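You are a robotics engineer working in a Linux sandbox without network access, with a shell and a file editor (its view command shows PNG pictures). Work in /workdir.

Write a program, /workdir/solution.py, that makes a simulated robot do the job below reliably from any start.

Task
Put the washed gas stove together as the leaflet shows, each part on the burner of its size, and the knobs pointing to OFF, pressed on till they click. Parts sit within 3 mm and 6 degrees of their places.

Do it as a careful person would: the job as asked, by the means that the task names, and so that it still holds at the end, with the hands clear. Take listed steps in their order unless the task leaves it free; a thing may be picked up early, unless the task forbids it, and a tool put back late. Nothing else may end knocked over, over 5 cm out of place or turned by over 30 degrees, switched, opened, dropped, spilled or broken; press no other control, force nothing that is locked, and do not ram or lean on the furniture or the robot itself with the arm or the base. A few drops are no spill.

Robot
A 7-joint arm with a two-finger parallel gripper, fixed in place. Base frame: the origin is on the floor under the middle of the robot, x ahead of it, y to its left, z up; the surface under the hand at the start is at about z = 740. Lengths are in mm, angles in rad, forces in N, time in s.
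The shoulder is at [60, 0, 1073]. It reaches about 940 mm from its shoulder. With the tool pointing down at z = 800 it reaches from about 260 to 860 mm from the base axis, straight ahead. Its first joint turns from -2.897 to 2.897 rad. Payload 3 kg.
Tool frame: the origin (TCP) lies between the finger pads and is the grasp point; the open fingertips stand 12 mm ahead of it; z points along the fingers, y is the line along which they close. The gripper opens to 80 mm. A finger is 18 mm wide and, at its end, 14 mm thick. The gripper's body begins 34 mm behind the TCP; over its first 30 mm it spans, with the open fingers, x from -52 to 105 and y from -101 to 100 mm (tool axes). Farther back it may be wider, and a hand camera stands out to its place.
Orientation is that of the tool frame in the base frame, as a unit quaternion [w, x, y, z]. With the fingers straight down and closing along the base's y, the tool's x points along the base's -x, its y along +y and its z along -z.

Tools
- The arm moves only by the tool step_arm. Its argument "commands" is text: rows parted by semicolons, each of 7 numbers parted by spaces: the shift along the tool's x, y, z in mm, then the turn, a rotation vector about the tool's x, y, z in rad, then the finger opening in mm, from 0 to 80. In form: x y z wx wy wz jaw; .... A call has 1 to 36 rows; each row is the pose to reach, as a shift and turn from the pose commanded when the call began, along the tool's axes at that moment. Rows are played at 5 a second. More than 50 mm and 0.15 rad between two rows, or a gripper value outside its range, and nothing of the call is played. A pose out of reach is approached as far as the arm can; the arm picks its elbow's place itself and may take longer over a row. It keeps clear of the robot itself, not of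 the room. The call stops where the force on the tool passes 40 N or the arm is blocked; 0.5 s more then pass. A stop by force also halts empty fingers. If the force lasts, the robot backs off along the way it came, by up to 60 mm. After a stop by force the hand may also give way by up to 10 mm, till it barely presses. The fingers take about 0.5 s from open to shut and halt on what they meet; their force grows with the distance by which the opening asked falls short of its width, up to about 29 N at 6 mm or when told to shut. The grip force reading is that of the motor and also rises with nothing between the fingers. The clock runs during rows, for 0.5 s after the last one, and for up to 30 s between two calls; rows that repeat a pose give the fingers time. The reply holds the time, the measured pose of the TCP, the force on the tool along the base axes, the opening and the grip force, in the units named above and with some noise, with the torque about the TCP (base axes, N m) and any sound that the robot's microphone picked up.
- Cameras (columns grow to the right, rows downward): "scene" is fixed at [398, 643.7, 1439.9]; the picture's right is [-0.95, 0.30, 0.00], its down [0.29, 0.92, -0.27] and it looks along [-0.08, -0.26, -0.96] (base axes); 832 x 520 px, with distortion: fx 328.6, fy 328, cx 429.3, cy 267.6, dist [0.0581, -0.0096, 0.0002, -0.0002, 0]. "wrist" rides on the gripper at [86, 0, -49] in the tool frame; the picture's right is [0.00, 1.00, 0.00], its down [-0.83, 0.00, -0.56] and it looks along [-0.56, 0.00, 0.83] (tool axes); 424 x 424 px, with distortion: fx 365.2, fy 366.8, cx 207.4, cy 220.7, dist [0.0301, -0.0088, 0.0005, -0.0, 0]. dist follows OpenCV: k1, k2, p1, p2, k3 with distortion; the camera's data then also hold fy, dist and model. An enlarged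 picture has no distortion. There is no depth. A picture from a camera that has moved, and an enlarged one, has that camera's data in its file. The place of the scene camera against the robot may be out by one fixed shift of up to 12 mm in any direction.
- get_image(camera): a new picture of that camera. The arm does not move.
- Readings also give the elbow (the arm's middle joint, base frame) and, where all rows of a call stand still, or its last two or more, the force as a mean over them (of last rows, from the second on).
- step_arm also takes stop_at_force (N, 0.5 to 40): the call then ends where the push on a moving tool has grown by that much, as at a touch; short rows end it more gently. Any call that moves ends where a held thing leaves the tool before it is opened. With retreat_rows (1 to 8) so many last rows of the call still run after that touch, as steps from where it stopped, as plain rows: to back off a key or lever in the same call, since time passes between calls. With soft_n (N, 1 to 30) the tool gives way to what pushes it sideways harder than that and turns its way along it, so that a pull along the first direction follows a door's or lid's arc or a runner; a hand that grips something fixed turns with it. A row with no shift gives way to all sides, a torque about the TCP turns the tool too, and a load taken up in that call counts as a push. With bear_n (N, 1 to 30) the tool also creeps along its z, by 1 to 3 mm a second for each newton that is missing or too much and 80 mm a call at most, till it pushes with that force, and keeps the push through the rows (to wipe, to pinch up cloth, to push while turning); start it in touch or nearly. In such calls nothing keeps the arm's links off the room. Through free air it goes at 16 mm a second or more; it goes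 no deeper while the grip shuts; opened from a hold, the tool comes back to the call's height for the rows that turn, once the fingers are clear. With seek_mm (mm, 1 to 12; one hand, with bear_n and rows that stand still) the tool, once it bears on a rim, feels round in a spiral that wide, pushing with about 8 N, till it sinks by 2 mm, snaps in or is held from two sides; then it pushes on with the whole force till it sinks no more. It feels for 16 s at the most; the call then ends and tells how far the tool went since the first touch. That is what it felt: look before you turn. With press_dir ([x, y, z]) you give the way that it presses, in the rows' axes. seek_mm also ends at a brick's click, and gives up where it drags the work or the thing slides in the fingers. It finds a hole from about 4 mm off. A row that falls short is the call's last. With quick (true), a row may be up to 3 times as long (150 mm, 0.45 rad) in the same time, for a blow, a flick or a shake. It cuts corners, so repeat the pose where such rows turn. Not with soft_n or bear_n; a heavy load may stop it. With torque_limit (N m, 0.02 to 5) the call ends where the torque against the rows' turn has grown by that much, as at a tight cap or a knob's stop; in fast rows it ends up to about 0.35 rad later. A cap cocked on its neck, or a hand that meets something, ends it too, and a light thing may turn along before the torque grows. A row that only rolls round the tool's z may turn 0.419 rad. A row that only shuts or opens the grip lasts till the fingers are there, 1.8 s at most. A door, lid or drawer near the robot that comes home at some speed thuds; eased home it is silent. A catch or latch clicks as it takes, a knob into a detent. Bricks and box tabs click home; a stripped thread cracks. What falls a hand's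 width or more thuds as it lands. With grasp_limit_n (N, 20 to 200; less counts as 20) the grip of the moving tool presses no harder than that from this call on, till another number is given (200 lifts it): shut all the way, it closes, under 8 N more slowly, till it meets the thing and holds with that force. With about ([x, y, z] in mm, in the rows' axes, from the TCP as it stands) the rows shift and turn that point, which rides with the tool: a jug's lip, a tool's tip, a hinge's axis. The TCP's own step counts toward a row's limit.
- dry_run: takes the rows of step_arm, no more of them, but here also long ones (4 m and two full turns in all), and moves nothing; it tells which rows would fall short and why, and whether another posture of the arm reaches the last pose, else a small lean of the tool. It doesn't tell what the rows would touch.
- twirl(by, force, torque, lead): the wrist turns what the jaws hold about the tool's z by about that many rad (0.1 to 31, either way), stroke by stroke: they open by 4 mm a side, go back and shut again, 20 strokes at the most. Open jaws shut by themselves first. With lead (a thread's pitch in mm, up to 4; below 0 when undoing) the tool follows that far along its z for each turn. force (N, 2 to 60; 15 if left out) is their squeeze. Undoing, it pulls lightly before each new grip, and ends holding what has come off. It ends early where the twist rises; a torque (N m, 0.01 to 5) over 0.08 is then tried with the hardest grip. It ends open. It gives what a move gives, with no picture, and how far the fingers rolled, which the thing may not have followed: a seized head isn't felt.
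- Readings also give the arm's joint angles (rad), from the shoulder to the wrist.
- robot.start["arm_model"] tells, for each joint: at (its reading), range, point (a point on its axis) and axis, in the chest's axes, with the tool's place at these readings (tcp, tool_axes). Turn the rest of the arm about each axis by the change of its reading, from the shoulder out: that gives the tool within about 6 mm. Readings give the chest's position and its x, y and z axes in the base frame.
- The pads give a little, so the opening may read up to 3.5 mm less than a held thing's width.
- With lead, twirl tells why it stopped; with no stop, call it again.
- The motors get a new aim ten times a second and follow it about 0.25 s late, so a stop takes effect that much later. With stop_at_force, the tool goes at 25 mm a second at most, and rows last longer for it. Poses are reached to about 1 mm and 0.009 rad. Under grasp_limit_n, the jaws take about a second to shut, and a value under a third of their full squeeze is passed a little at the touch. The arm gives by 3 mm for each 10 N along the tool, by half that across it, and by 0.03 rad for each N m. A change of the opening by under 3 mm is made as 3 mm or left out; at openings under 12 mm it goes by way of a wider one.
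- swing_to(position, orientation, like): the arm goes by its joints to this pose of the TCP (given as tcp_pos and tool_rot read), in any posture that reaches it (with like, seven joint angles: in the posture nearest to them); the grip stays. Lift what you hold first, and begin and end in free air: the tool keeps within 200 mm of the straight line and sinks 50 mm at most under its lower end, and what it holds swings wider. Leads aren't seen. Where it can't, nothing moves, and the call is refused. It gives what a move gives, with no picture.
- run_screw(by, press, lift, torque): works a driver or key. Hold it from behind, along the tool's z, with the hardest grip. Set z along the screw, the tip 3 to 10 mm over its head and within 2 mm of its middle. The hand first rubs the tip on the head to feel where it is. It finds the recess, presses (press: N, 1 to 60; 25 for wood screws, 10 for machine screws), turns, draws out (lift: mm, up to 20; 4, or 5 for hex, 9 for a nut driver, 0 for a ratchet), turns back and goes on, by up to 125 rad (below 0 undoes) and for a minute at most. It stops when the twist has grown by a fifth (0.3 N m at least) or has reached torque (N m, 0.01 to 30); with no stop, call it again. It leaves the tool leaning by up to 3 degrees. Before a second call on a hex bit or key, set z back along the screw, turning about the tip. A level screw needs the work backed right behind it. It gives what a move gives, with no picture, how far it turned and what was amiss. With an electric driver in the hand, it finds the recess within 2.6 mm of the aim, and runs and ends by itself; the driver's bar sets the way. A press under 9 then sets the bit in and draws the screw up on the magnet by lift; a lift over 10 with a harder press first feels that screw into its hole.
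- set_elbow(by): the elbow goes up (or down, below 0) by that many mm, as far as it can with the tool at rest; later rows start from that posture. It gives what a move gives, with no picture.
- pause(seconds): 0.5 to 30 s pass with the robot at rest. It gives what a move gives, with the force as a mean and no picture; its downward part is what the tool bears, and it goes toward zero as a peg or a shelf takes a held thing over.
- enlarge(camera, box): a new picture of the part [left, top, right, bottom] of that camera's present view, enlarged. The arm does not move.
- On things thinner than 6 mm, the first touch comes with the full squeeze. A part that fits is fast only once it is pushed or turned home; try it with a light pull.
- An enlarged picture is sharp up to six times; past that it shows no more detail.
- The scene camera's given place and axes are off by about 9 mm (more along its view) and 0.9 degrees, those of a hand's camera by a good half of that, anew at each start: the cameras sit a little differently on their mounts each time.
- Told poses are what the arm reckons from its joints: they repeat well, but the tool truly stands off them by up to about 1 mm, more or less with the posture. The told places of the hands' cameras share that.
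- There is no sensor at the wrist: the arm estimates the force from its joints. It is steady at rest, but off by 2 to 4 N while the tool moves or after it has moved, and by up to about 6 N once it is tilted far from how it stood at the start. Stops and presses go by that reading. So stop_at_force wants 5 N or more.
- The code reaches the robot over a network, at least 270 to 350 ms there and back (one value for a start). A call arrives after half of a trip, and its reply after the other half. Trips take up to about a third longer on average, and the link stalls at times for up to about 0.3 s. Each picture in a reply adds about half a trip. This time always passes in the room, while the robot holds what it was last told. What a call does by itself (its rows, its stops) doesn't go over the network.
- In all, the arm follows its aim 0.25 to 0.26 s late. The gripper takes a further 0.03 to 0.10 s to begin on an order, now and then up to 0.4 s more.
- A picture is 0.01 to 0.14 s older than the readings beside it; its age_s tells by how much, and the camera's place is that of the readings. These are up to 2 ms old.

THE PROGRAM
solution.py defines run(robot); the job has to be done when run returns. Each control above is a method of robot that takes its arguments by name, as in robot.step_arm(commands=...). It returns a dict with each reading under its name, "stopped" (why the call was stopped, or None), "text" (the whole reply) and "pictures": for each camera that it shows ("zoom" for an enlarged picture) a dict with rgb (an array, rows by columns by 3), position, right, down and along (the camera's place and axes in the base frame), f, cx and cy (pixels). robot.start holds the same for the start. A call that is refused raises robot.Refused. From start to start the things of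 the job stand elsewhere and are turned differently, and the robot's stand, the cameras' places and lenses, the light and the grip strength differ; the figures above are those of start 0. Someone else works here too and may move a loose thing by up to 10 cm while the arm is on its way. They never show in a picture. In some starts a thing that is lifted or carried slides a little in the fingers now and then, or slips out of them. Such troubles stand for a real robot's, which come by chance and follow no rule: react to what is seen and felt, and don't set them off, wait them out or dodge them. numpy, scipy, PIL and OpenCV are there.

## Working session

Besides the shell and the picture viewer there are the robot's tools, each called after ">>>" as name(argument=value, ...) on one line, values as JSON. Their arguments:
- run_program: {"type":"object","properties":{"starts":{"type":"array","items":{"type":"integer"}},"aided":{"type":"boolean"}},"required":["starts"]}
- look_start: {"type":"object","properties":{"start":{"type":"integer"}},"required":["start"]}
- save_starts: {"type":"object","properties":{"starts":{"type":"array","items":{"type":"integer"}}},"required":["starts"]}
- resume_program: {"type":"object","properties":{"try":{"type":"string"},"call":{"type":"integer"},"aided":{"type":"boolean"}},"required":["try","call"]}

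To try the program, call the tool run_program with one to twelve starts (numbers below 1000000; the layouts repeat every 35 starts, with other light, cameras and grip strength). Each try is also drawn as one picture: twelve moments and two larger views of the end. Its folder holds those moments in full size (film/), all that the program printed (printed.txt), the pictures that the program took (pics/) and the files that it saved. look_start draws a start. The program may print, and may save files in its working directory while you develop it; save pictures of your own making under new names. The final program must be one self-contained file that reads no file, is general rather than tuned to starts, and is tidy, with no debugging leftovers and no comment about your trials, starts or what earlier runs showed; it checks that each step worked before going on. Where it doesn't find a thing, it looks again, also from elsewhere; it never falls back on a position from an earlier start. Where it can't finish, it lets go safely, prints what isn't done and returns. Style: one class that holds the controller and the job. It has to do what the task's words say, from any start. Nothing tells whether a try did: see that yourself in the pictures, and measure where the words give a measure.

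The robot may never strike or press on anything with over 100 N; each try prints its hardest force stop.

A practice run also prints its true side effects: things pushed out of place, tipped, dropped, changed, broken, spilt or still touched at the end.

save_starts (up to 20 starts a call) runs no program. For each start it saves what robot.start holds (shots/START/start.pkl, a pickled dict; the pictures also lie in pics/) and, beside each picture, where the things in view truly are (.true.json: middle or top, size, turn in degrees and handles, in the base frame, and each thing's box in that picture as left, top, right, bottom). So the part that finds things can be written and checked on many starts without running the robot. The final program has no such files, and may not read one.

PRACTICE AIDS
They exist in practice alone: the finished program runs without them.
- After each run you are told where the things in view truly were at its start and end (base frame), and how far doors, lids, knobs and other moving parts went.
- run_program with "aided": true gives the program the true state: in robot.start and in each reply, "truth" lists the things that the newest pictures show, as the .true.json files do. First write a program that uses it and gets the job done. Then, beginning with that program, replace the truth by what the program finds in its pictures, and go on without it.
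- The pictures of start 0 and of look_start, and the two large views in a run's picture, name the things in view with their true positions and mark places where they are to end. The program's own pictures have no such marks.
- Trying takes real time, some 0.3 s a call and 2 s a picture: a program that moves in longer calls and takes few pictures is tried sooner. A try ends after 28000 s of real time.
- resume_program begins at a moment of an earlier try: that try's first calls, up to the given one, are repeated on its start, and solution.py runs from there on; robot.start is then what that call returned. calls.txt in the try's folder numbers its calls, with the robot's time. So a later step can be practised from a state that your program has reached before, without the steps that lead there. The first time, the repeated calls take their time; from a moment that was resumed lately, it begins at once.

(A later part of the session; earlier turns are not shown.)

View /workdir/runs/010_start9/film.png

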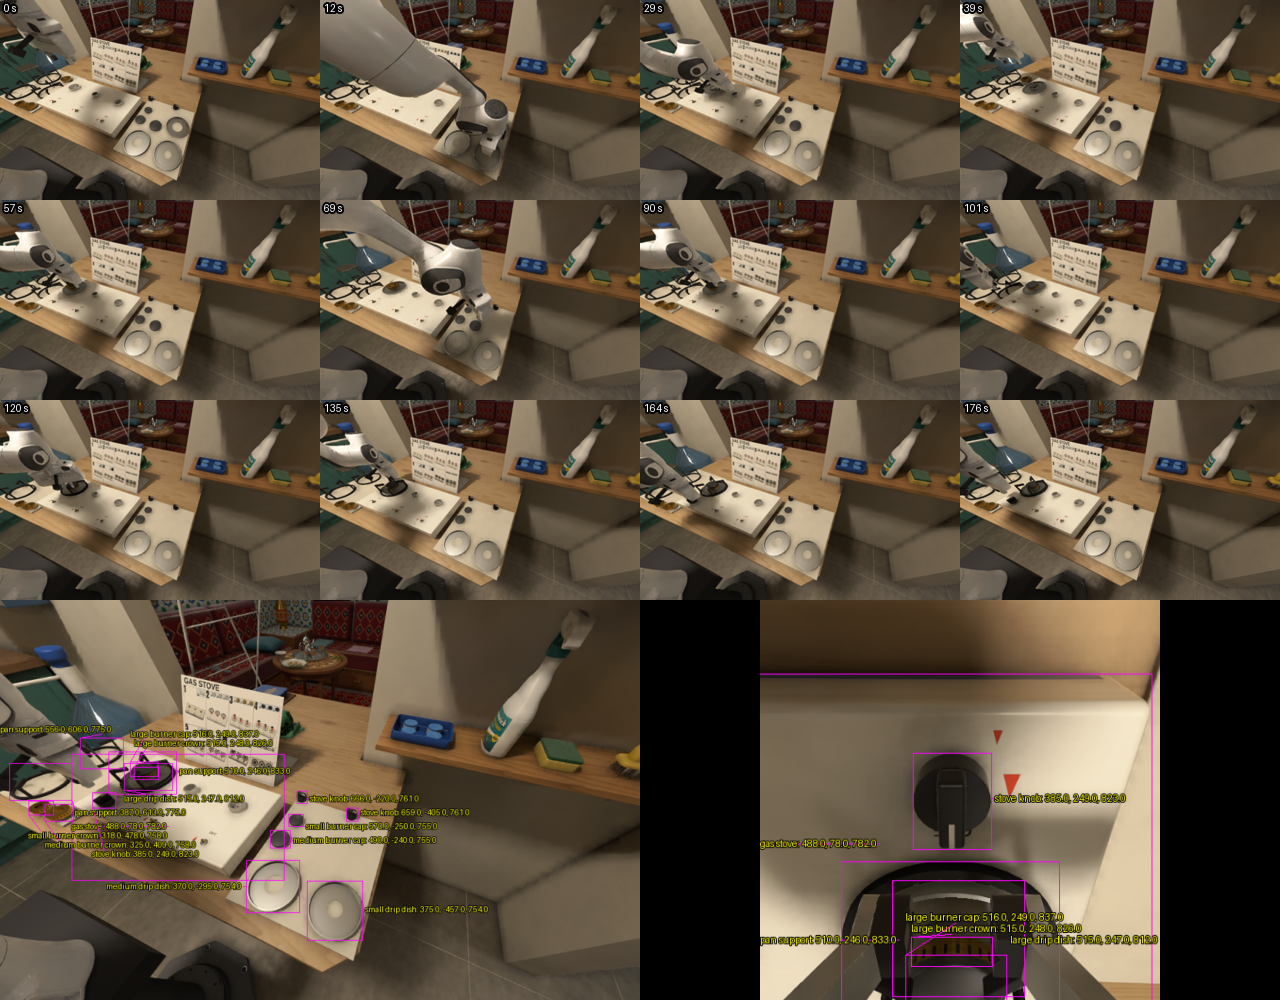

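```bash
cd /workdir; ls; ls tmp runs; cat tmp/xlib.py; cat tmp/exp_base.py
```

```text
pics
runs
shots
solution.py
start0
tmp
runs:
002_start1
004_start0
005_start0
006_start0
007_start9
008_start9
009_start9
010_start9

tmp:
a.png
b.png
cal.py
exp_base.py
geo.py
geo2.py
geo3.py
geo4.py
m0.png
m12.png
m18.png
m24.png
m30.png
m6.png
mont.py
ortho.py
show.py
tab.py
tab2.py
tab3.py
w.py
xlib.py
import numpy as np, pickle, json
from scipy.spatial.transform import Rotation as Rot
import cv2
D=np.radians
def q2R(q): return Rot.from_quat([q[1],q[2],q[3],q[0]]).as_matrix()
def rv(v): return Rot.from_rotvec(v).as_matrix()
def down(yaw,pitch=0,roll=0):
    return rv([0,0,yaw])@np.diag([-1.,1,-1])@rv([0,-pitch,0])@rv([roll,0,0])
CAMP=np.array([85.7,0,-49.4]); CAMA=np.array([-0.5626,0,0.8268]); CAMT=np.arcsin(0.5626)
class X:
    def __init__(s,r):
        s.r=r; s.jaw=r.start['width'] if r.start['width']>70 else 0; s.log=[]; s.note(r.start); s.verbose=False
        s.T={}
        for t in r.start.get('truth',[]): s.T.setdefault(t['name'],[]).append(t)
        if 'gas stove' in s.T:
            st=s.T['gas stove'][0]; s.a=D(st['yaw']); s.c=np.array(st['centre'][:2]+[0.]); s.yaw=s.a+np.pi/2
    def S(s,u,v,z): return s.c+rv([0,0,s.a])@[u,v,z]
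    def note(s,o):
        s.o=o; s.p=np.array(o['tcp_pos']); s.R=q2R(o['tool_rot'])
    def go(s,p,R=None,step=45,hold=1,**kw):
        p=np.array(p,float); R=s.R if R is None else R
        d=s.R.T@(p-s.p); w=Rot.from_matrix(s.R.T@R).as_rotvec()
        n=int(max(np.linalg.norm(d)/step,np.linalg.norm(w)/0.14))+1
        rows=[list(d*(i/n))+list(w*(i/n))+[s.jaw] for i in range(1,n+1)]
        rows+=[rows[-1]]*hold
        o=s.r.step_arm(commands='; '.join(' '.join('%.4f'%v for v in r) for r in rows),**kw)
        s.note(o)
        e=s.p-p; er=Rot.from_matrix(R.T@s.R).as_rotvec()
        if s.verbose or o['stopped'] or np.linalg.norm(e)>3: print('go',p.round(1),'err',e.round(1),er.round(3),o['stopped'],o['ft_force'],o['width'],[l for l in o['text'].split('\n')[7:] if not l.startswith(('joint','elbow','chest'))])
        return o
    def grip(s,w,**kw):
        s.jaw=w
        o=s.r.step_arm(commands='; '.join(['0 0 0 0 0 0 %.1f'%w]*2),**kw); s.note(o); return o
    def view(s,target,yaw,pitch,dist,roll=0):
        R=down(yaw,pitch-CAMT,roll)
        cam=np.array(target)-dist*R@CAMA
        return s.go(cam-R@CAMP,R)
    def pic(s,tag,cam='wrist'):
        o=s.r.get_image(camera=cam); s.log.append((tag,o['pictures'][cam],s.o['tcp_pos'],s.o['tool_rot'],o.get('truth'))); s.last=o['pictures'][cam]; s.cam=cam; return o
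    def zoom(s,tag,P,size):
        c=s.last; d=np.array(P)-c['position']; z=d@c['along']; H,W=c['rgb'].shape[:2]
        u=c['cx']+c['f']*(d@c['right'])/z; v=c['cy']+c['f']*(d@c['down'])/z; h=c['f']*size/z/2
        h=min(max(h,36),H/2-1); hw=h*W/H; u=np.clip(u,hw,W-hw); v=np.clip(v,h,H-h)
        o=s.r.enlarge(camera=s.cam,box=[int(u-hw),int(v-h),int(u-hw)+int(2*hw),int(v-h)+int(2*h)])
        s.log.append((tag,o['pictures']['zoom'],s.o['tcp_pos'],s.o['tool_rot'],o.get('truth'))); return o
    def save(s): pickle.dump(s.log,open('log.pkl','wb'))
def extra(o): return [l for l in o['text'].split('\n')[7:] if not l.startswith(('joint','elbow','chest','stops so'))]
class Y(X):
    def __init__(s,r):
        X.__init__(s,r); s.cp=s.p.copy(); s.cR=s.R.copy()
        s.c=np.array([514.1,78.49,806.5]); s.a=-1.576; s.yaw=s.a+np.pi/2
    def go(s,p,R=None,step=30,hold=1,say=None,**kw):
        p=np.array(p,float); R=s.cR if R is None else R
        d=s.cR.T@(p-s.cp); w=Rot.from_matrix(s.cR.T@R).as_rotvec()
        n=int(max(np.linalg.norm(d)/step,np.linalg.norm(w)/0.12))+1
        rows=[list(d*(i/n))+list(w*(i/n))+[s.jaw] for i in range(1,n+1)]+[list(d)+list(w)+[s.jaw]]*hold
        o=s.r.step_arm(commands='; '.join(' '.join('%.4f'%v for v in r) for r in rows),**kw); s.note(o)
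        e=s.p-p; er=Rot.from_matrix(s.R@R.T).as_rotvec()
        if o['stopped'] or 'out of reach' in o['text']: s.cp=s.p.copy(); s.cR=s.R.copy()
        else:
            k=0.8 if np.linalg.norm(d)>150 else 0.15 if abs(o['ft_force'][2])<5 else 0
            s.cp=p+k*e; s.cR=rv(0.15*er)@R
        if say or o['stopped'] or extra(o): print(say,'z',s.p[2],'err',e.round(1),o['ft_force'],o['moment'],o['width'],o['gripper_force'],[t[:110] for t in extra(o)])
        return o
    def grip(s,w,**kw):
        o=X.grip(s,w,**kw); print('grip',w,o['width'],o['gripper_force'],o['ft_force'],extra(o)); return o
    def tr(s,name,o):
        print('   truth',[(t['centre'],t['yaw'],t['tilt'],t['foot_top_z']) for t in o['truth'] if t['name']==name and np.linalg.norm(np.array(t['centre'])-s.p)<200])
    def pick(s,P,R,jaw,z=900):
        s.jaw=jaw; s.go([s.p[0],s.p[1],z]); s.go([P[0],P[1],z],R); s.go(P+[0,0,25],R); s.go(P,R,step=4,stop_at_force=8,say='at grasp'); s.grip(0); s.go(P+[0,0,20],R,step=8,say='lifted'); s.go([P[0],P[1],z],R)
    def put(s,P,R,jaw,name,z=900):
        s.go([P[0],P[1],z],R); s.go(P+[0,0,30],R); s.tr(name,s.pic(name)); s.go(P+[0,0,1.5],R,step=2,stop_at_force=6,say='near'); s.go(P-[0,0,3],R,step=0.5,stop_at_force=6,say='down')
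        s.grip(jaw); s.go(P+[0,0,60],R); s.tr(name,s.pic(name+' placed'))
```

```bash
cd /workdir; cat tmp/cal.py; cat tmp/geo.py; cat tmp/show.py; cat solution.py | tail -90
```

```text
import pickle,cv2,numpy as np,sys
from scipy.spatial.transform import Rotation as Rot
from scipy.optimize import least_squares
np.set_printoptions(suppress=True,precision=3,linewidth=200)
def rv(v): return Rot.from_rotvec(v).as_matrix()
def reds(rgb):
    f=rgb.astype(np.float32)+4
    red=np.log(f[...,0]/f[...,1]); blue=np.log(f[...,1]/f[...,2])
    bg=cv2.medianBlur(rgb,31).astype(np.float32)+4
    r=red-np.log(bg[...,0]/bg[...,1])
    n,lab,st,ce=cv2.connectedComponentsWithStats((r>0.22).astype(np.uint8))
    out=[]
    for i in range(1,n):
        x,y,w,h,a=st[i]
        if a<6 or x<4 or y<4 or x+w>420 or y+h>420: continue
        sl=np.s_[y-4:y+h+4,x-4:x+w+4]
        m=(lab[sl]==i).astype(np.uint8); core=cv2.dilate(m,np.ones((5,5)))>0
        g=f[sl][...,1]; ring=~core
        yy,xx=np.mgrid[sl]
        A=np.c_[np.ones(ring.sum()),xx[ring]-x,yy[ring]-y]; co=np.linalg.lstsq(A,g[ring],rcond=None)[0]
        b=co[0]+co[1]*(xx-x)+co[2]*(yy-y)
        if np.std((g-b)[ring])>0.06*b.mean(): continue
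        wgt=np.clip(1-g/b,0,None)*core
        out.append((np.sum(wgt*xx)/wgt.sum(),np.sum(wgt*yy)/wgt.sum(),wgt.sum(),r[sl][m>0].max(),(blue[sl][m>0]).mean()))
    return np.array(out).reshape(-1,5)
def cam(c,x):
    R=np.array([c['right'],c['down'],c['along']]).T; R=Rot.from_matrix(R).as_matrix()
    return c['position']+R@x[:3],R@rv(x[3:6])
def proj(c,x,P):
    p,R=cam(c,x); q=(P-p)@R; xy=q[:,:2]/q[:,2:]
    if 'dist' in c:
        k1,k2,p1,p2,k3=c['dist']; r2=(xy**2).sum(1); a,b=xy.T
        s=1+k1*r2+k2*r2**2
        xy=np.c_[a*s+2*p1*a*b+p2*(r2+2*a*a),b*s+p1*(r2+2*b*b)+2*p2*a*b]
    return xy*[c['f'],c.get('fy',c['f'])]+[c['cx'],c['cy']]
if __name__=='__main__':
    L=pickle.load(open('runs/007_start9/log.pkl','rb'))
    def marks(s,g):
        P=np.array([[u*g[0]+a,b,0] for u in (-1,0,1) for a,b in ((-28,-90),(g[1],g[2]))])
        return P@rv([0,0,s[3]]).T+s[:3]
    s0=np.array([473.26,80.58,807.1,-1.576]); g0=np.array([170,-20,-114.]); c0=np.array([2.141,4.963,-9.906,-0.008,-0.003,0.001])
    obs=[]
    for k,l in enumerate(L):
        if l[0] not in('cal','near'): continue
        r=reds(l[1]['rgb']); uv=proj(l[1],c0,marks(s0,g0))
        r=r[(r[:,3]>0.45)&(r[:,4]<r[:,3]*0.7)]
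        for j,p in enumerate(uv):
            if len(r)==0: continue
            d=np.linalg.norm(r[:,:2]-p,axis=1)
            if d.min()<8: obs.append((k,j,r[d.argmin(),:2],r[d.argmin(),2:]))
    print(len(obs))
    for off in (0,0.5,-0.5):
        def res(x): 
            M=marks(x[6:10],x[10:13]); return np.concatenate([proj(L[k][1],x,M[j:j+1])[0]-uv-off for k,j,uv,_ in obs])
        f=least_squares(res,np.r_[np.zeros(6),s0,g0],loss='soft_l1',f_scale=1); print(off,f.x,np.sqrt(np.mean(f.fun**2)))
    r=f.fun.reshape(-1,2)
    for k in sorted(set(o[0] for o in obs)):
        rr=np.array([r[i] for i,o in enumerate(obs) if o[0]==k]); print(k,L[k][0],len(rr),rr.mean(0),rr.std(0))
import sys; sys.path.insert(0,'tmp')
from cal import *
from scipy.ndimage import map_coordinates, gaussian_filter
def circ(c,r,n=120,a0=0,a1=2*np.pi):
    a=np.linspace(a0,a1,n,endpoint=False); return np.c_[c[0]+r*np.cos(a),c[1]+r*np.sin(a),np.full(n,c[2])]
def snap(rgb,uv,nrm,rng):
    g=gaussian_filter(np.log(rgb.astype(np.float32)+10),(1,1,0))
    t=np.arange(-rng,rng+.01,.25); pts=uv[:,None]+t[None,:,None]*nrm[:,None]
    pr=np.stack([map_coordinates(g[...,k],[pts[...,1]-.5,pts[...,0]-.5],order=1,mode='nearest') for k in range(3)],-1)
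    d=np.linalg.norm(pr[:,4:]-pr[:,:-4],axis=2); tt=t[2:-2]
    i=d.argmax(1); ok=(i>0)&(i<len(tt)-1)&(d.max(1)>0.015)&(uv>3).all(1)&(uv<421).all(1)
    return uv+tt[i][:,None]*nrm,ok
def fitcirc(views,x,W,c,r,rngs=(6,3,2),fixz=False):
    p=np.r_[c,r].astype(float)
    for rng in rngs:
        ob=[]
        for v in views:
            uv=proj(v,x,W(circ(p,p[3]))); t=np.roll(uv,-1,0)-np.roll(uv,1,0); n=np.c_[t[:,1],-t[:,0]]; n/=np.linalg.norm(n,axis=1)[:,None]
            q,ok=snap(v['rgb'],uv,n,rng); ob.append((q,n,ok))
        def res(p): return np.concatenate([((proj(v,x,W(circ(p,p[3])))-q)*n).sum(1)[ok] for v,(q,n,ok) in zip(views,ob)]+[[1e3*(p[2]-c[2])*fixz]])
        f=least_squares(res,p,loss='cauchy',f_scale=0.7); p=f.x
    return p,np.median(abs(f.fun)),len(f.fun)
def draw(v,x,Ps,sc=1):
    im=cv2.resize(v['rgb'],None,fx=sc,fy=sc,interpolation=cv2.INTER_CUBIC)
    for P in Ps:
        for u in proj(v,x,P): cv2.circle(im,(int(u[0]*sc-.5),int(u[1]*sc-.5)),0,(0,255,0),-1)
    return im
if __name__=='__main__':
    L=pickle.load(open('runs/007_start9/log.pkl','rb'))
    x=np.array([1.991,4.957,-10.21,-0.00667,-0.0042,0.0005]); s=np.array([473.123,80.148,807.176,-1.576])
    # refit for full precision
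    exec(open('tmp/cal.py').read().split("if __name__=='__main__':")[1].replace('\n    ','\n').replace('(0,0.5,-0.5)','(0.5,)').split('r=f.fun')[0]); x=f.x[:6]; s=f.x[6:10]
    W=lambda P:P@rv([0,0,s[3]]).T+s[:3]
    st=[l[1] for l in L if l[0]=='stem']; so=[l[1] for l in L if l[0]=='socket']
    ims=[]
    for i,(u,ro,ri) in enumerate(((171.45,22,18),(1.45,17,13),(-168.55,27,23))):
        V=st[4*i:4*i+4]; p,e,n=fitcirc(V,x,W,[u,-88.9,15],2.1,(3,2)); print('stemtop',p,e,n)
        ims.append(cv2.resize(draw(V[0],x,[W(circ(p,p[3],30)),W(circ([u,-88.9,2],3,30)),W(circ([u,-88.9,2],9,60))],4)[400:824+100,500:924+100],(424,424)))
        V=so[3*i:3*i+3]; p,e,n=fitcirc(V,x,W,[u,41.1,18],ri,(8,4,2)); print('inner',p,e,n)
        q,e,n=fitcirc(V,x,W,p[:3],p[3]+3.7,(3,2)); print('outer',q,e,n)
        q2,e,n=fitcirc(V[1:2],x,W,p[:3]-[0,0,3],p[3]+5,(3,2),True); print('outer2',q2,e,n)
        ims+= [draw(v,x,[W(circ(p,p[3])),W(circ(q,q[3]))]) for v in V]
    cv2.imwrite('tmp/a.png',np.vstack([np.hstack(ims[i:i+4]) for i in (0,4)])[...,::-1])
import pickle,sys,cv2,numpy as np
L=pickle.load(open(sys.argv[1],'rb'))
idx=eval(sys.argv[2]); cols=int(sys.argv[3]) if len(sys.argv)>3 else 4
ims=[]
for i in idx:
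    im=L[i][1]['rgb'].copy(); cv2.putText(im,f'{i} {L[i][0]}',(4,16),0,0.5,(255,0,255),1); ims.append(im)
while len(ims)%cols: ims.append(np.zeros_like(ims[0]))
cv2.imwrite('tmp/a.png',np.vstack([np.hstack(ims[i:i+cols]) for i in range(0,len(ims),cols)])[...,::-1])
print(len(L))
D=np.radians
def q2R(q): return Rot.from_quat([q[1],q[2],q[3],q[0]]).as_matrix()
def rv(v): return Rot.from_rotvec(v).as_matrix()
def down(yaw,pitch=0,roll=0):
    return rv([0,0,yaw])@np.diag([-1.,1,-1])@rv([0,-pitch,0])@rv([roll,0,0])
CAMP=np.array([85.7,0,-49.4]); CAMA=np.array([-0.5626,0,0.8268]); CAMT=np.arcsin(0.5626)
class X:
    def __init__(s,r):
        s.r=r; s.jaw=r.start['width'] if r.start['width']>70 else 0; s.log=[]; s.note(r.start); s.verbose=False
        s.T={}
        for t in r.start.get('truth',[]): s.T.setdefault(t['name'],[]).append(t)
        if 'gas stove' in s.T:
            st=s.T['gas stove'][0]; s.a=D(st['yaw']); s.c=np.array(st['centre'][:2]+[0.]); s.yaw=s.a+np.pi/2
    def S(s,u,v,z): return s.c+rv([0,0,s.a])@[u,v,z]
    def note(s,o):
        s.o=o; s.p=np.array(o['tcp_pos']); s.R=q2R(o['tool_rot'])
    def go(s,p,R=None,step=45,hold=1,**kw):
        p=np.array(p,float); R=s.R if R is None else R
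        d=s.R.T@(p-s.p); w=Rot.from_matrix(s.R.T@R).as_rotvec()
        n=int(max(np.linalg.norm(d)/step,np.linalg.norm(w)/0.14))+1
        rows=[list(d*(i/n))+list(w*(i/n))+[s.jaw] for i in range(1,n+1)]
        rows+=[rows[-1]]*hold
        o=s.r.step_arm(commands='; '.join(' '.join('%.4f'%v for v in r) for r in rows),**kw)
        s.note(o)
        e=s.p-p; er=Rot.from_matrix(R.T@s.R).as_rotvec()
        if s.verbose or o['stopped'] or np.linalg.norm(e)>3: print('go',p.round(1),'err',e.round(1),er.round(3),o['stopped'],o['ft_force'],o['width'],[l for l in o['text'].split('\n')[7:] if not l.startswith(('joint','elbow','chest'))])
        return o
    def grip(s,w,**kw):
        s.jaw=w
        o=s.r.step_arm(commands='; '.join(['0 0 0 0 0 0 %.1f'%w]*2),**kw); s.note(o); return o
    def view(s,target,yaw,pitch,dist,roll=0):
        R=down(yaw,pitch-CAMT,roll)
        cam=np.array(target)-dist*R@CAMA
        return s.go(cam-R@CAMP,R)
    def pic(s,tag,cam='wrist'):
        o=s.r.get_image(camera=cam); s.log.append((tag,o['pictures'][cam],s.o['tcp_pos'],s.o['tool_rot'],o.get('truth'))); s.last=o['pictures'][cam]; s.cam=cam; return o
    def zoom(s,tag,P,size):
        c=s.last; d=np.array(P)-c['position']; z=d@c['along']; H,W=c['rgb'].shape[:2]
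        u=c['cx']+c['f']*(d@c['right'])/z; v=c['cy']+c['f']*(d@c['down'])/z; h=c['f']*size/z/2
        h=min(max(h,36),H/2-1); hw=h*W/H; u=np.clip(u,hw,W-hw); v=np.clip(v,h,H-h)
        o=s.r.enlarge(camera=s.cam,box=[int(u-hw),int(v-h),int(u-hw)+int(2*hw),int(v-h)+int(2*h)])
        s.log.append((tag,o['pictures']['zoom'],s.o['tcp_pos'],s.o['tool_rot'],o.get('truth'))); return o
    def save(s): pickle.dump(s.log,open('log.pkl','wb'))
def extra(o): return [l for l in o['text'].split('\n')[7:] if not l.startswith(('joint','elbow','chest','stops so'))]
class Y(X):
    def __init__(s,r):
        X.__init__(s,r); s.cp=s.p.copy(); s.cR=s.R.copy()
        s.c=np.array([514.1,78.49,806.5]); s.a=-1.576; s.yaw=s.a+np.pi/2
    def go(s,p,R=None,step=30,hold=1,say=None,**kw):
        p=np.array(p,float); R=s.cR if R is None else R
        d=s.cR.T@(p-s.cp); w=Rot.from_matrix(s.cR.T@R).as_rotvec()
        n=min(33,int(max(np.linalg.norm(d)/step,np.linalg.norm(w)/0.12))+1)
        rows=[list(d*(i/n))+list(w*(i/n))+[s.jaw] for i in range(1,n+1)]+[list(d)+list(w)+[s.jaw]]*hold
        o=s.r.step_arm(commands='; '.join(' '.join('%.4f'%v for v in r) for r in rows),**kw); s.note(o)
        e=s.p-p; er=Rot.from_matrix(s.R@R.T).as_rotvec()
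        if o['stopped'] or 'out of reach' in o['text']: s.cp=s.p.copy(); s.cR=s.R.copy()
        else:
            k=0.8 if np.linalg.norm(d)>150 else 0.15 if abs(o['ft_force'][2])<5 else 0
            s.cp=p+k*e; s.cR=rv(0.15*er)@R
        if say or o['stopped'] or extra(o): print(say,'z',s.p[2],'err',e.round(1),o['ft_force'],o['moment'],o['width'],o['gripper_force'],[t[:210] for t in extra(o)])
        return o
    def grip(s,w,**kw):
        o=X.grip(s,w,**kw); print('grip',w,o['width'],o['gripper_force'],o['ft_force'],extra(o)); return o
    def tr(s,name,o):
        print('   truth',[(t['centre'],t['yaw'],t['tilt'],t['foot_top_z']) for t in o['truth'] if t['name']==name and np.linalg.norm(np.array(t['centre'])-s.p)<200])
    def pick(s,P,R,jaw,z=900):
        s.jaw=jaw; s.go([s.p[0],s.p[1],z]); s.go([P[0],P[1],z],R); s.go(P+[0,0,25],R); s.go(P,R,step=4,stop_at_force=8,say='at grasp'); s.grip(0); s.go(P+[0,0,20],R,step=8,say='lifted'); s.go([P[0],P[1],z],R)
    def put(s,P,R,jaw,name,z=900):
        s.go([P[0],P[1],z],R); s.go(P+[0,0,30],R); s.tr(name,s.pic(name)); s.go(P+[0,0,1.5],R,step=2,stop_at_force=6,say='near'); s.go(P-[0,0,3],R,step=0.5,stop_at_force=6,say='down')
        s.grip(jaw); s.go(P+[0,0,60],R); s.tr(name,s.pic(name+' placed'))
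def run(robot):
    x=Y(robot); S=x.S; yaw=x.yaw; A=np.array
    R=down(D(-90)); c=A([529.77,-456.4,748.6])
    x.go([450,-200,950],R)
    T=rv([D(-9),0,0]); print((R@T)[:,2],R[:,1]); x.pick(c-R[:,1]*62.3+[0,0,15.5],R@T,22)
    R=down(yaw); x.put(S(-170,0,15.5)-R[:,1]*62.3,R@T,16,'large drip dish')
    R=down(D(20)); x.pick(A([596.3,475.25,748.6+22]),R,78)
    R=down(yaw); x.put(S(-170,0,18+14),R,76,'large burner crown')
    R=down(D(-30)); x.pick(A([487.77,-339.47,748.6+19]),R,80)
    R=down(yaw); x.put(S(-170,0,30+12),R,78,'large burner cap')
    R=down(D(-77+45)); x.pick(A([465.25,445,748.6+49])+R[:,0]*42,R,26,930)
    R=down(yaw+D(45)); x.put(S(-170,0,49)+R[:,0]*42,R,20,'pan support',930)
    R=down(D(-2)); x.pick(A([588.28,390.43,748.6+27.5]),R,26,930)
    R=down(yaw); P=S(-170,-130,2+27.5)
    x.go([P[0],P[1],930],R); x.go(P+[0,0,25],R); x.tr('stove knob',x.pic('knob'))
    for dz in (14,12,10,8,6,4,2,1,0,-1,-2,-3,-4,-6,-8):
        o=x.go(P+[0,0,dz],R,step=0.7,hold=2,say=f'dz{dz}')
        if o['stopped']: break
    x.grip(24); x.go(P+[0,0,60],R); x.tr('stove knob',x.pic('knob placed'))
    x.save()
```

View /workdir/start0/pics/000_scene.png

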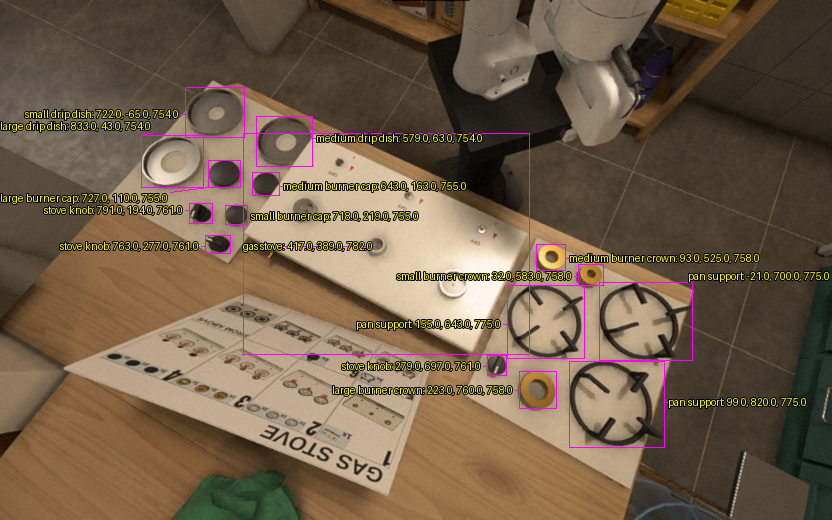

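```bash
cd /workdir; python tmp/show.py runs/008_start9/log.pkl "range(0,12)" 4; python - <<'E'
import pickle
for f in ['runs/007_start9/log.pkl','runs/008_start9/log.pkl','runs/010_start9/log.pkl','runs/006_start0/log.pkl']:
    L=pickle.load(open(f,'rb')); print(f,[(i,l[0]) for i,l in enumerate(L)])
L=pickle.load(open('runs/008_start9/log.pkl','rb'))
for t in L[0][4]: print(t)
E
cat shots/9/pics/000_scene.true.json | head -c 3000
```

```text
77
runs/007_start9/log.pkl [(0, 'cal'), (1, 'cal'), (2, 'cal'), (3, 'cal'), (4, 'cal'), (5, 'cal'), (6, 'cal'), (7, 'cal'), (8, 'cal'), (9, 'cal'), (10, 'cal'), (11, 'cal'), (12, 'cal'), (13, 'cal'), (14, 'cal'), (15, 'cal'), (16, 'near'), (17, 'stem'), (18, 'near'), (19, 'stem'), (20, 'near'), (21, 'stem'), (22, 'near'), (23, 'stem'), (24, 'near'), (25, 'socket'), (26, 'near'), (27, 'socket'), (28, 'near'), (29, 'socket'), (30, 'near'), (31, 'stem'), (32, 'near'), (33, 'stem'), (34, 'near'), (35, 'stem'), (36, 'near'), (37, 'stem'), (38, 'near'), (39, 'socket'), (40, 'near'), (41, 'socket'), (42, 'near'), (43, 'socket'), (44, 'near'), (45, 'stem'), (46, 'near'), (47, 'stem'), (48, 'near'), (49, 'stem'), (50, 'near'), (51, 'stem'), (52, 'near'), (53, 'socket'), (54, 'near'), (55, 'socket'), (56, 'near'), (57, 'socket'), (58, 'hand'), (59, 'hand'), (60, 'hand'), (61, 'hand')]
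runs/008_start9/log.pkl [(0, 'medium drip dish'), (1, 'medium drip dish z'), (2, 'medium drip dish'), (3, 'medium drip dish z'), (4, 'medium drip dish'), (5, 'medium drip dish z'), (6, 'medium drip dish'), (7, 'medium drip dish z'), (8, 'small drip dish'), (9, 'small drip dish z'), (10, 'small drip dish'), (11, 'small drip dish z'), (12, 'small drip dish'), (13, 'small drip dish z'), (14, 'small drip dish'), (15, 'small drip dish z'), (16, 'large drip dish'), (17, 'large drip dish z'), (18, 'large drip dish'), (19, 'large drip dish z'), (20, 'large drip dish'), (21, 'large drip dish z'), (22, 'large drip dish'), (23, 'large drip dish z'), (24, 'large burner cap'), (25, 'large burner cap z'), (26, 'large burner cap'), (27, 'large burner cap z'), (28, 'large burner cap'), (29, 'large burner cap z'), (30, 'large burner cap'), (31, 'large burner cap z'), (32, 'stove knob'), (33, 'stove knob z'), (34, 'stove knob'), (35, 'stove knob z'), (36, 'stove knob'), (37, 'stove knob z'), (38, 'stove knob'), (39, 'stove knob z'), (40, 'large burner crown'), (41, 'large burner crown z'), (42, 'large burner crown'), (43, 'large burner crown z'), (44, 'large burner crown'), (45, 'large burner crown z'), (46, 'large burner crown'), (47, 'large burner crown z'), (48, 'medium burner crown'), (49, 'medium burner crown z'), (50, 'medium burner crown'), (51, 'medium burner crown z'), (52, 'medium burner crown'), (53, 'medium burner crown z'), (54, 'medium burner crown'), (55, 'medium burner crown z'), (56, 'small burner crown'), (57, 'small burner crown z'), (58, 'small burner crown'), (59, 'small burner crown z'), (60, 'small burner crown'), (61, 'small burner crown z'), (62, 'small burner crown'), (63, 'small burner crown z'), (64, 'pan support'), (65, 'pan support z'), (66, 'pan support'), (67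, 'pan support z'), (68, 'pan support'), (69, 'pan support z'), (70, 'pan support'), (71, 'pan support z'), (72, 'hand'), (73, 'hand'), (74, 'hand'), (75, 'hand'), (76, 'hand')]
runs/010_start9/log.pkl [(0, 'large drip dish'), (1, 'large drip dish placed'), (2, 'large burner crown'), (3, 'large burner crown placed'), (4, 'large burner cap'), (5, 'large burner cap placed'), (6, 'pan support'), (7, 'pan support placed'), (8, 'knob'), (9, 'knob placed')]
runs/006_start0/log.pkl [(0, 'leaf'), (1, 'above'), (2, 'final'), (3, 'stove'), (4, 'burner_top'), (5, 'socket_top'), (6, 'stem_top'), (7, 'burner_top'), (8, 'socket_top'), (9, 'stem_top'), (10, 'burner_top'), (11, 'socket_top'), (12, 'stem_top'), (13, 'burner_side'), (14, 'socket_side'), (15, 'stem_side'), (16, 'medium drip dish'), (17, 'medium drip dish top'), (18, 'medium drip dish'), (19, 'medium drip dish side'), (20, 'medium burner cap'), (21, 'medium burner cap top'), (22, 'medium burner cap'), (23, 'medium burner cap side'), (24, 'stove knob'), (25, 'stove knob top'), (26, 'stove knob'), (27, 'stove knob side'), (28, 'large burner crown'), (29, 'large burner crown top'), (30, 'large burner crown'), (31, 'large burner crown side'), (32, 'pan support'), (33, 'pan support top'), (34, 'pan support'), (35, 'pan support side'), (36, 'stove knob'), (37, 'stove knob top'), (38, 'stove knob'), (39, 'stove knob side')]
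{'name': 'gas stove', 'centre': [488.0, 78.0, 782.0], 'size': [520.0, 288.0, 84.0], 'yaw': -90.0, 'tilt': 0, 'foot_top_z': [740.0, 824.0]}
{'name': 'large drip dish', 'centre': [530.0, -457.0, 754.0], 'size': [127.0, 121.0, 12.0], 'yaw': -90.0, 'tilt': 0, 'foot_top_z': [748.0, 760.0]}
{'name': 'large burner crown', 'centre': [597.0, 475.0, 758.0], 'size': [64.0, 61.0, 20.0], 'yaw': -92.0, 'tilt': 0, 'foot_top_z': [748.0, 768.0]}
{'name': 'large burner cap', 'centre': [488.0, -340.0, 755.0], 'size': [66.0, 66.0, 15.0], 'yaw': 77.0, 'tilt': 0, 'foot_top_z': [748.0, 763.0]}
{'name': 'pan support', 'centre': [387.0, 613.0, 775.0], 'size': [146.0, 146.0, 54.0], 'yaw': -92.0, 'tilt': 0, 'foot_top_z': [748.0, 802.0]}
{'name': 'small drip dish', 'centre': [375.0, -457.0, 754.0], 'size': [127.0, 121.0, 12.0], 'yaw': -90.0, 'tilt': 0, 'foot_top_z': [748.0, 760.0]}
{'name': 'small burner crown', 'centre': [318.0, 478.0, 758.0], 'size': [44.0, 42.0, 20.0], 'yaw': -108.0, 'tilt': 0, 'foot_top_z': [748.0, 768.0]}
{'name': 'small burner cap', 'centre': [570.0, -250.0, 755.0], 'size': [46.0, 46.0, 15.0], 'yaw': -90.0, 'tilt': 0, 'foot_top_z': [748.0, 763.0]}
{'name': 'pan support', 'centre': [465.0, 444.0, 775.0], 'size': [146.0, 146.0, 54.0], 'yaw': -77.0, 'tilt': 0, 'foot_top_z': [748.0, 802.0]}
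{'name': 'medium drip dish', 'centre': [370.0, -295.0, 754.0], 'size': [127.0, 121.0, 12.0], 'yaw': -90.0, 'tilt': 0, 'foot_top_z': [748.0, 760.0]}
{'name': 'medium burner crown', 'centre': [325.0, 409.0, 758.0], 'size': [54.0, 51.0, 20.0], 'yaw': -93.0, 'tilt': 0, 'foot_top_z': [748.0, 768.0]}
{'name': 'medium burner cap', 'centre': [490.0, -240.0, 755.0], 'size': [56.0, 56.0, 15.0], 'yaw': -90.0, 'tilt': 0, 'foot_top_z': [748.0, 763.0]}
{'name': 'pan support', 'centre': [556.0, 606.0, 775.0], 'size': [146.0, 146.0, 54.0], 'yaw': -62.0, 'tilt': 0, 'foot_top_z': [748.0, 802.0]}
{'name': 'stove knob', 'centre': [588.0, 390.0, 761.0], 'size': [36.0, 36.0, 27.0], 'yaw': -92.0, 'tilt': 0, 'foot_top_z': [748.0, 775.0]}
{'name': 'stove knob', 'centre': [666.0, -220.0, 761.0], 'size': [36.0, 36.0, 27.0], 'yaw': 164.0, 'tilt': 0, 'foot_top_z': [748.0, 775.0]}
{'name': 'stove knob', 'centre': [659.0, -405.0, 761.0], 'size': [36.0, 36.0, 27.0], 'yaw': 168.0, 'tilt': 0, 'foot_top_z': [748.0, 775.0]}
{"time_s": 0.0, "things": [{"name": "gas stove", "centre": [488.0, 78.0, 782.0], "size": [520.0, 288.0, 84.0], "yaw": -90.0, "tilt": 0, "foot_top_z": [740.0, 824.0], "box": [93, 200, 369, 364]}, {"name": "large drip dish", "centre": [530.0, -457.0, 754.0], "size": [127.0, 121.0, 12.0], "yaw": -90.0, "tilt": 0, "foot_top_z": [748.0, 760.0], "box": [432, 303, 492, 358]}, {"name": "large burner crown", "centre": [597.0, 475.0, 758.0], "size": [64.0, 61.0, 20.0], "yaw": -92.0, "tilt": 0, "foot_top_z": [748.0, 768.0], "box": [157, 197, 187, 213]}, {"name": "large burner cap", "centre": [488.0, -340.0, 755.0], "size": [66.0, 66.0, 15.0], "yaw": 77.0, "tilt": 0, "foot_top_z": [748.0, 763.0], "box": [389, 312, 419, 341]}, {"name": "pan support", "centre": [387.0, 613.0, 775.0], "size": [146.0,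 146.0, 54.0], "yaw": -92.0, "tilt": 0, "foot_top_z": [748.0, 802.0], "box": [-6, 207, 95, 260]}, {"name": "small drip dish", "centre": [375.0, -457.0, 754.0], "size": [127.0, 121.0, 12.0], "yaw": -90.0, "tilt": 0, "foot_top_z": [748.0, 760.0], "box": [399, 365, 471, 442]}, {"name": "small burner crown", "centre": [318.0, 478.0, 758.0], "size": [44.0, 42.0, 20.0], "yaw": -108.0, "tilt": 0, "foot_top_z": [748.0, 768.0], "box": [37, 261, 69, 279]}, {"name": "small burner cap", "centre": [570.0, -250.0, 755.0], "size": [46.0, 46.0, 15.0], "yaw": -90.0, "tilt": 0, "foot_top_z": [748.0, 763.0], "box": [375, 278, 394, 294]}, {"name": "pan support", "centre": [465.0, 444.0, 775.0], "size": [146.0, 146.0, 54.0], "yaw": -77.0, "tilt": 0, "foot_top_z": [748.0, 802.0], "box": [79, 208, 166, 258]}, {"name": "medium drip dish", "centre": [370.0, -295.0, 754.0], "size": [127.0, 121.0, 12.0], "yaw": -90.0, "tilt": 0, "foot_top_z": [748.0, 760.0], "box": [320, 338, 389, 406]}, {"name": "medium burner crown", "centre": [325.0, 409.0, 758.0], "size": [54.0, 51.0, 20.0], "yaw": -93.0, "tilt": 0, "foot_top_z": [748.0, 768.0], "box": [58, 265, 95, 287]}, {"name": "medium burner cap", "centre": [490.0, -240.0, 755.0], "size": [56.0, 56.0, 15.0], "yaw": -90.0, "tilt": 0, "foot_top_z": [748.0, 763.0], "box": [351, 299, 377, 322]}, {"name": "pan support", "centre": [556.0, 606.0, 775.0], "size": [146.0, 146.0, 54.0], "yaw": -62.0, "tilt": 0, "foot_top_z": [748.0, 802.0], "box": [79, 178, 160, 221]}, {"name": "stove knob", "centre": [588.0, 390.0, 761.0], "size": [36.0, 36.0, 27.0], "yaw": -92.0, "tilt": 0, "foot_top_z": [748.0, 775.0], "box": [182, 207, 195, 214]}, {"name": "stove knob", "centre": [666.0, -220.0, 761.0], "size": [36.0, 36.0, 27.0], "yaw": 164.0, "tilt": 0, "foot_top_z": [748.0,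 775.0], "box": [386, 248, 399, 264]}, {"name": "stove knob", "centre": [659.0, -405.0, 761.0], "size": [36.0, 36.0, 27.0], "yaw": 168.0, "tilt": 0, "foot_top_z": [748.0, 775.0], "box": [450, 270, 465, 287]}]}
```

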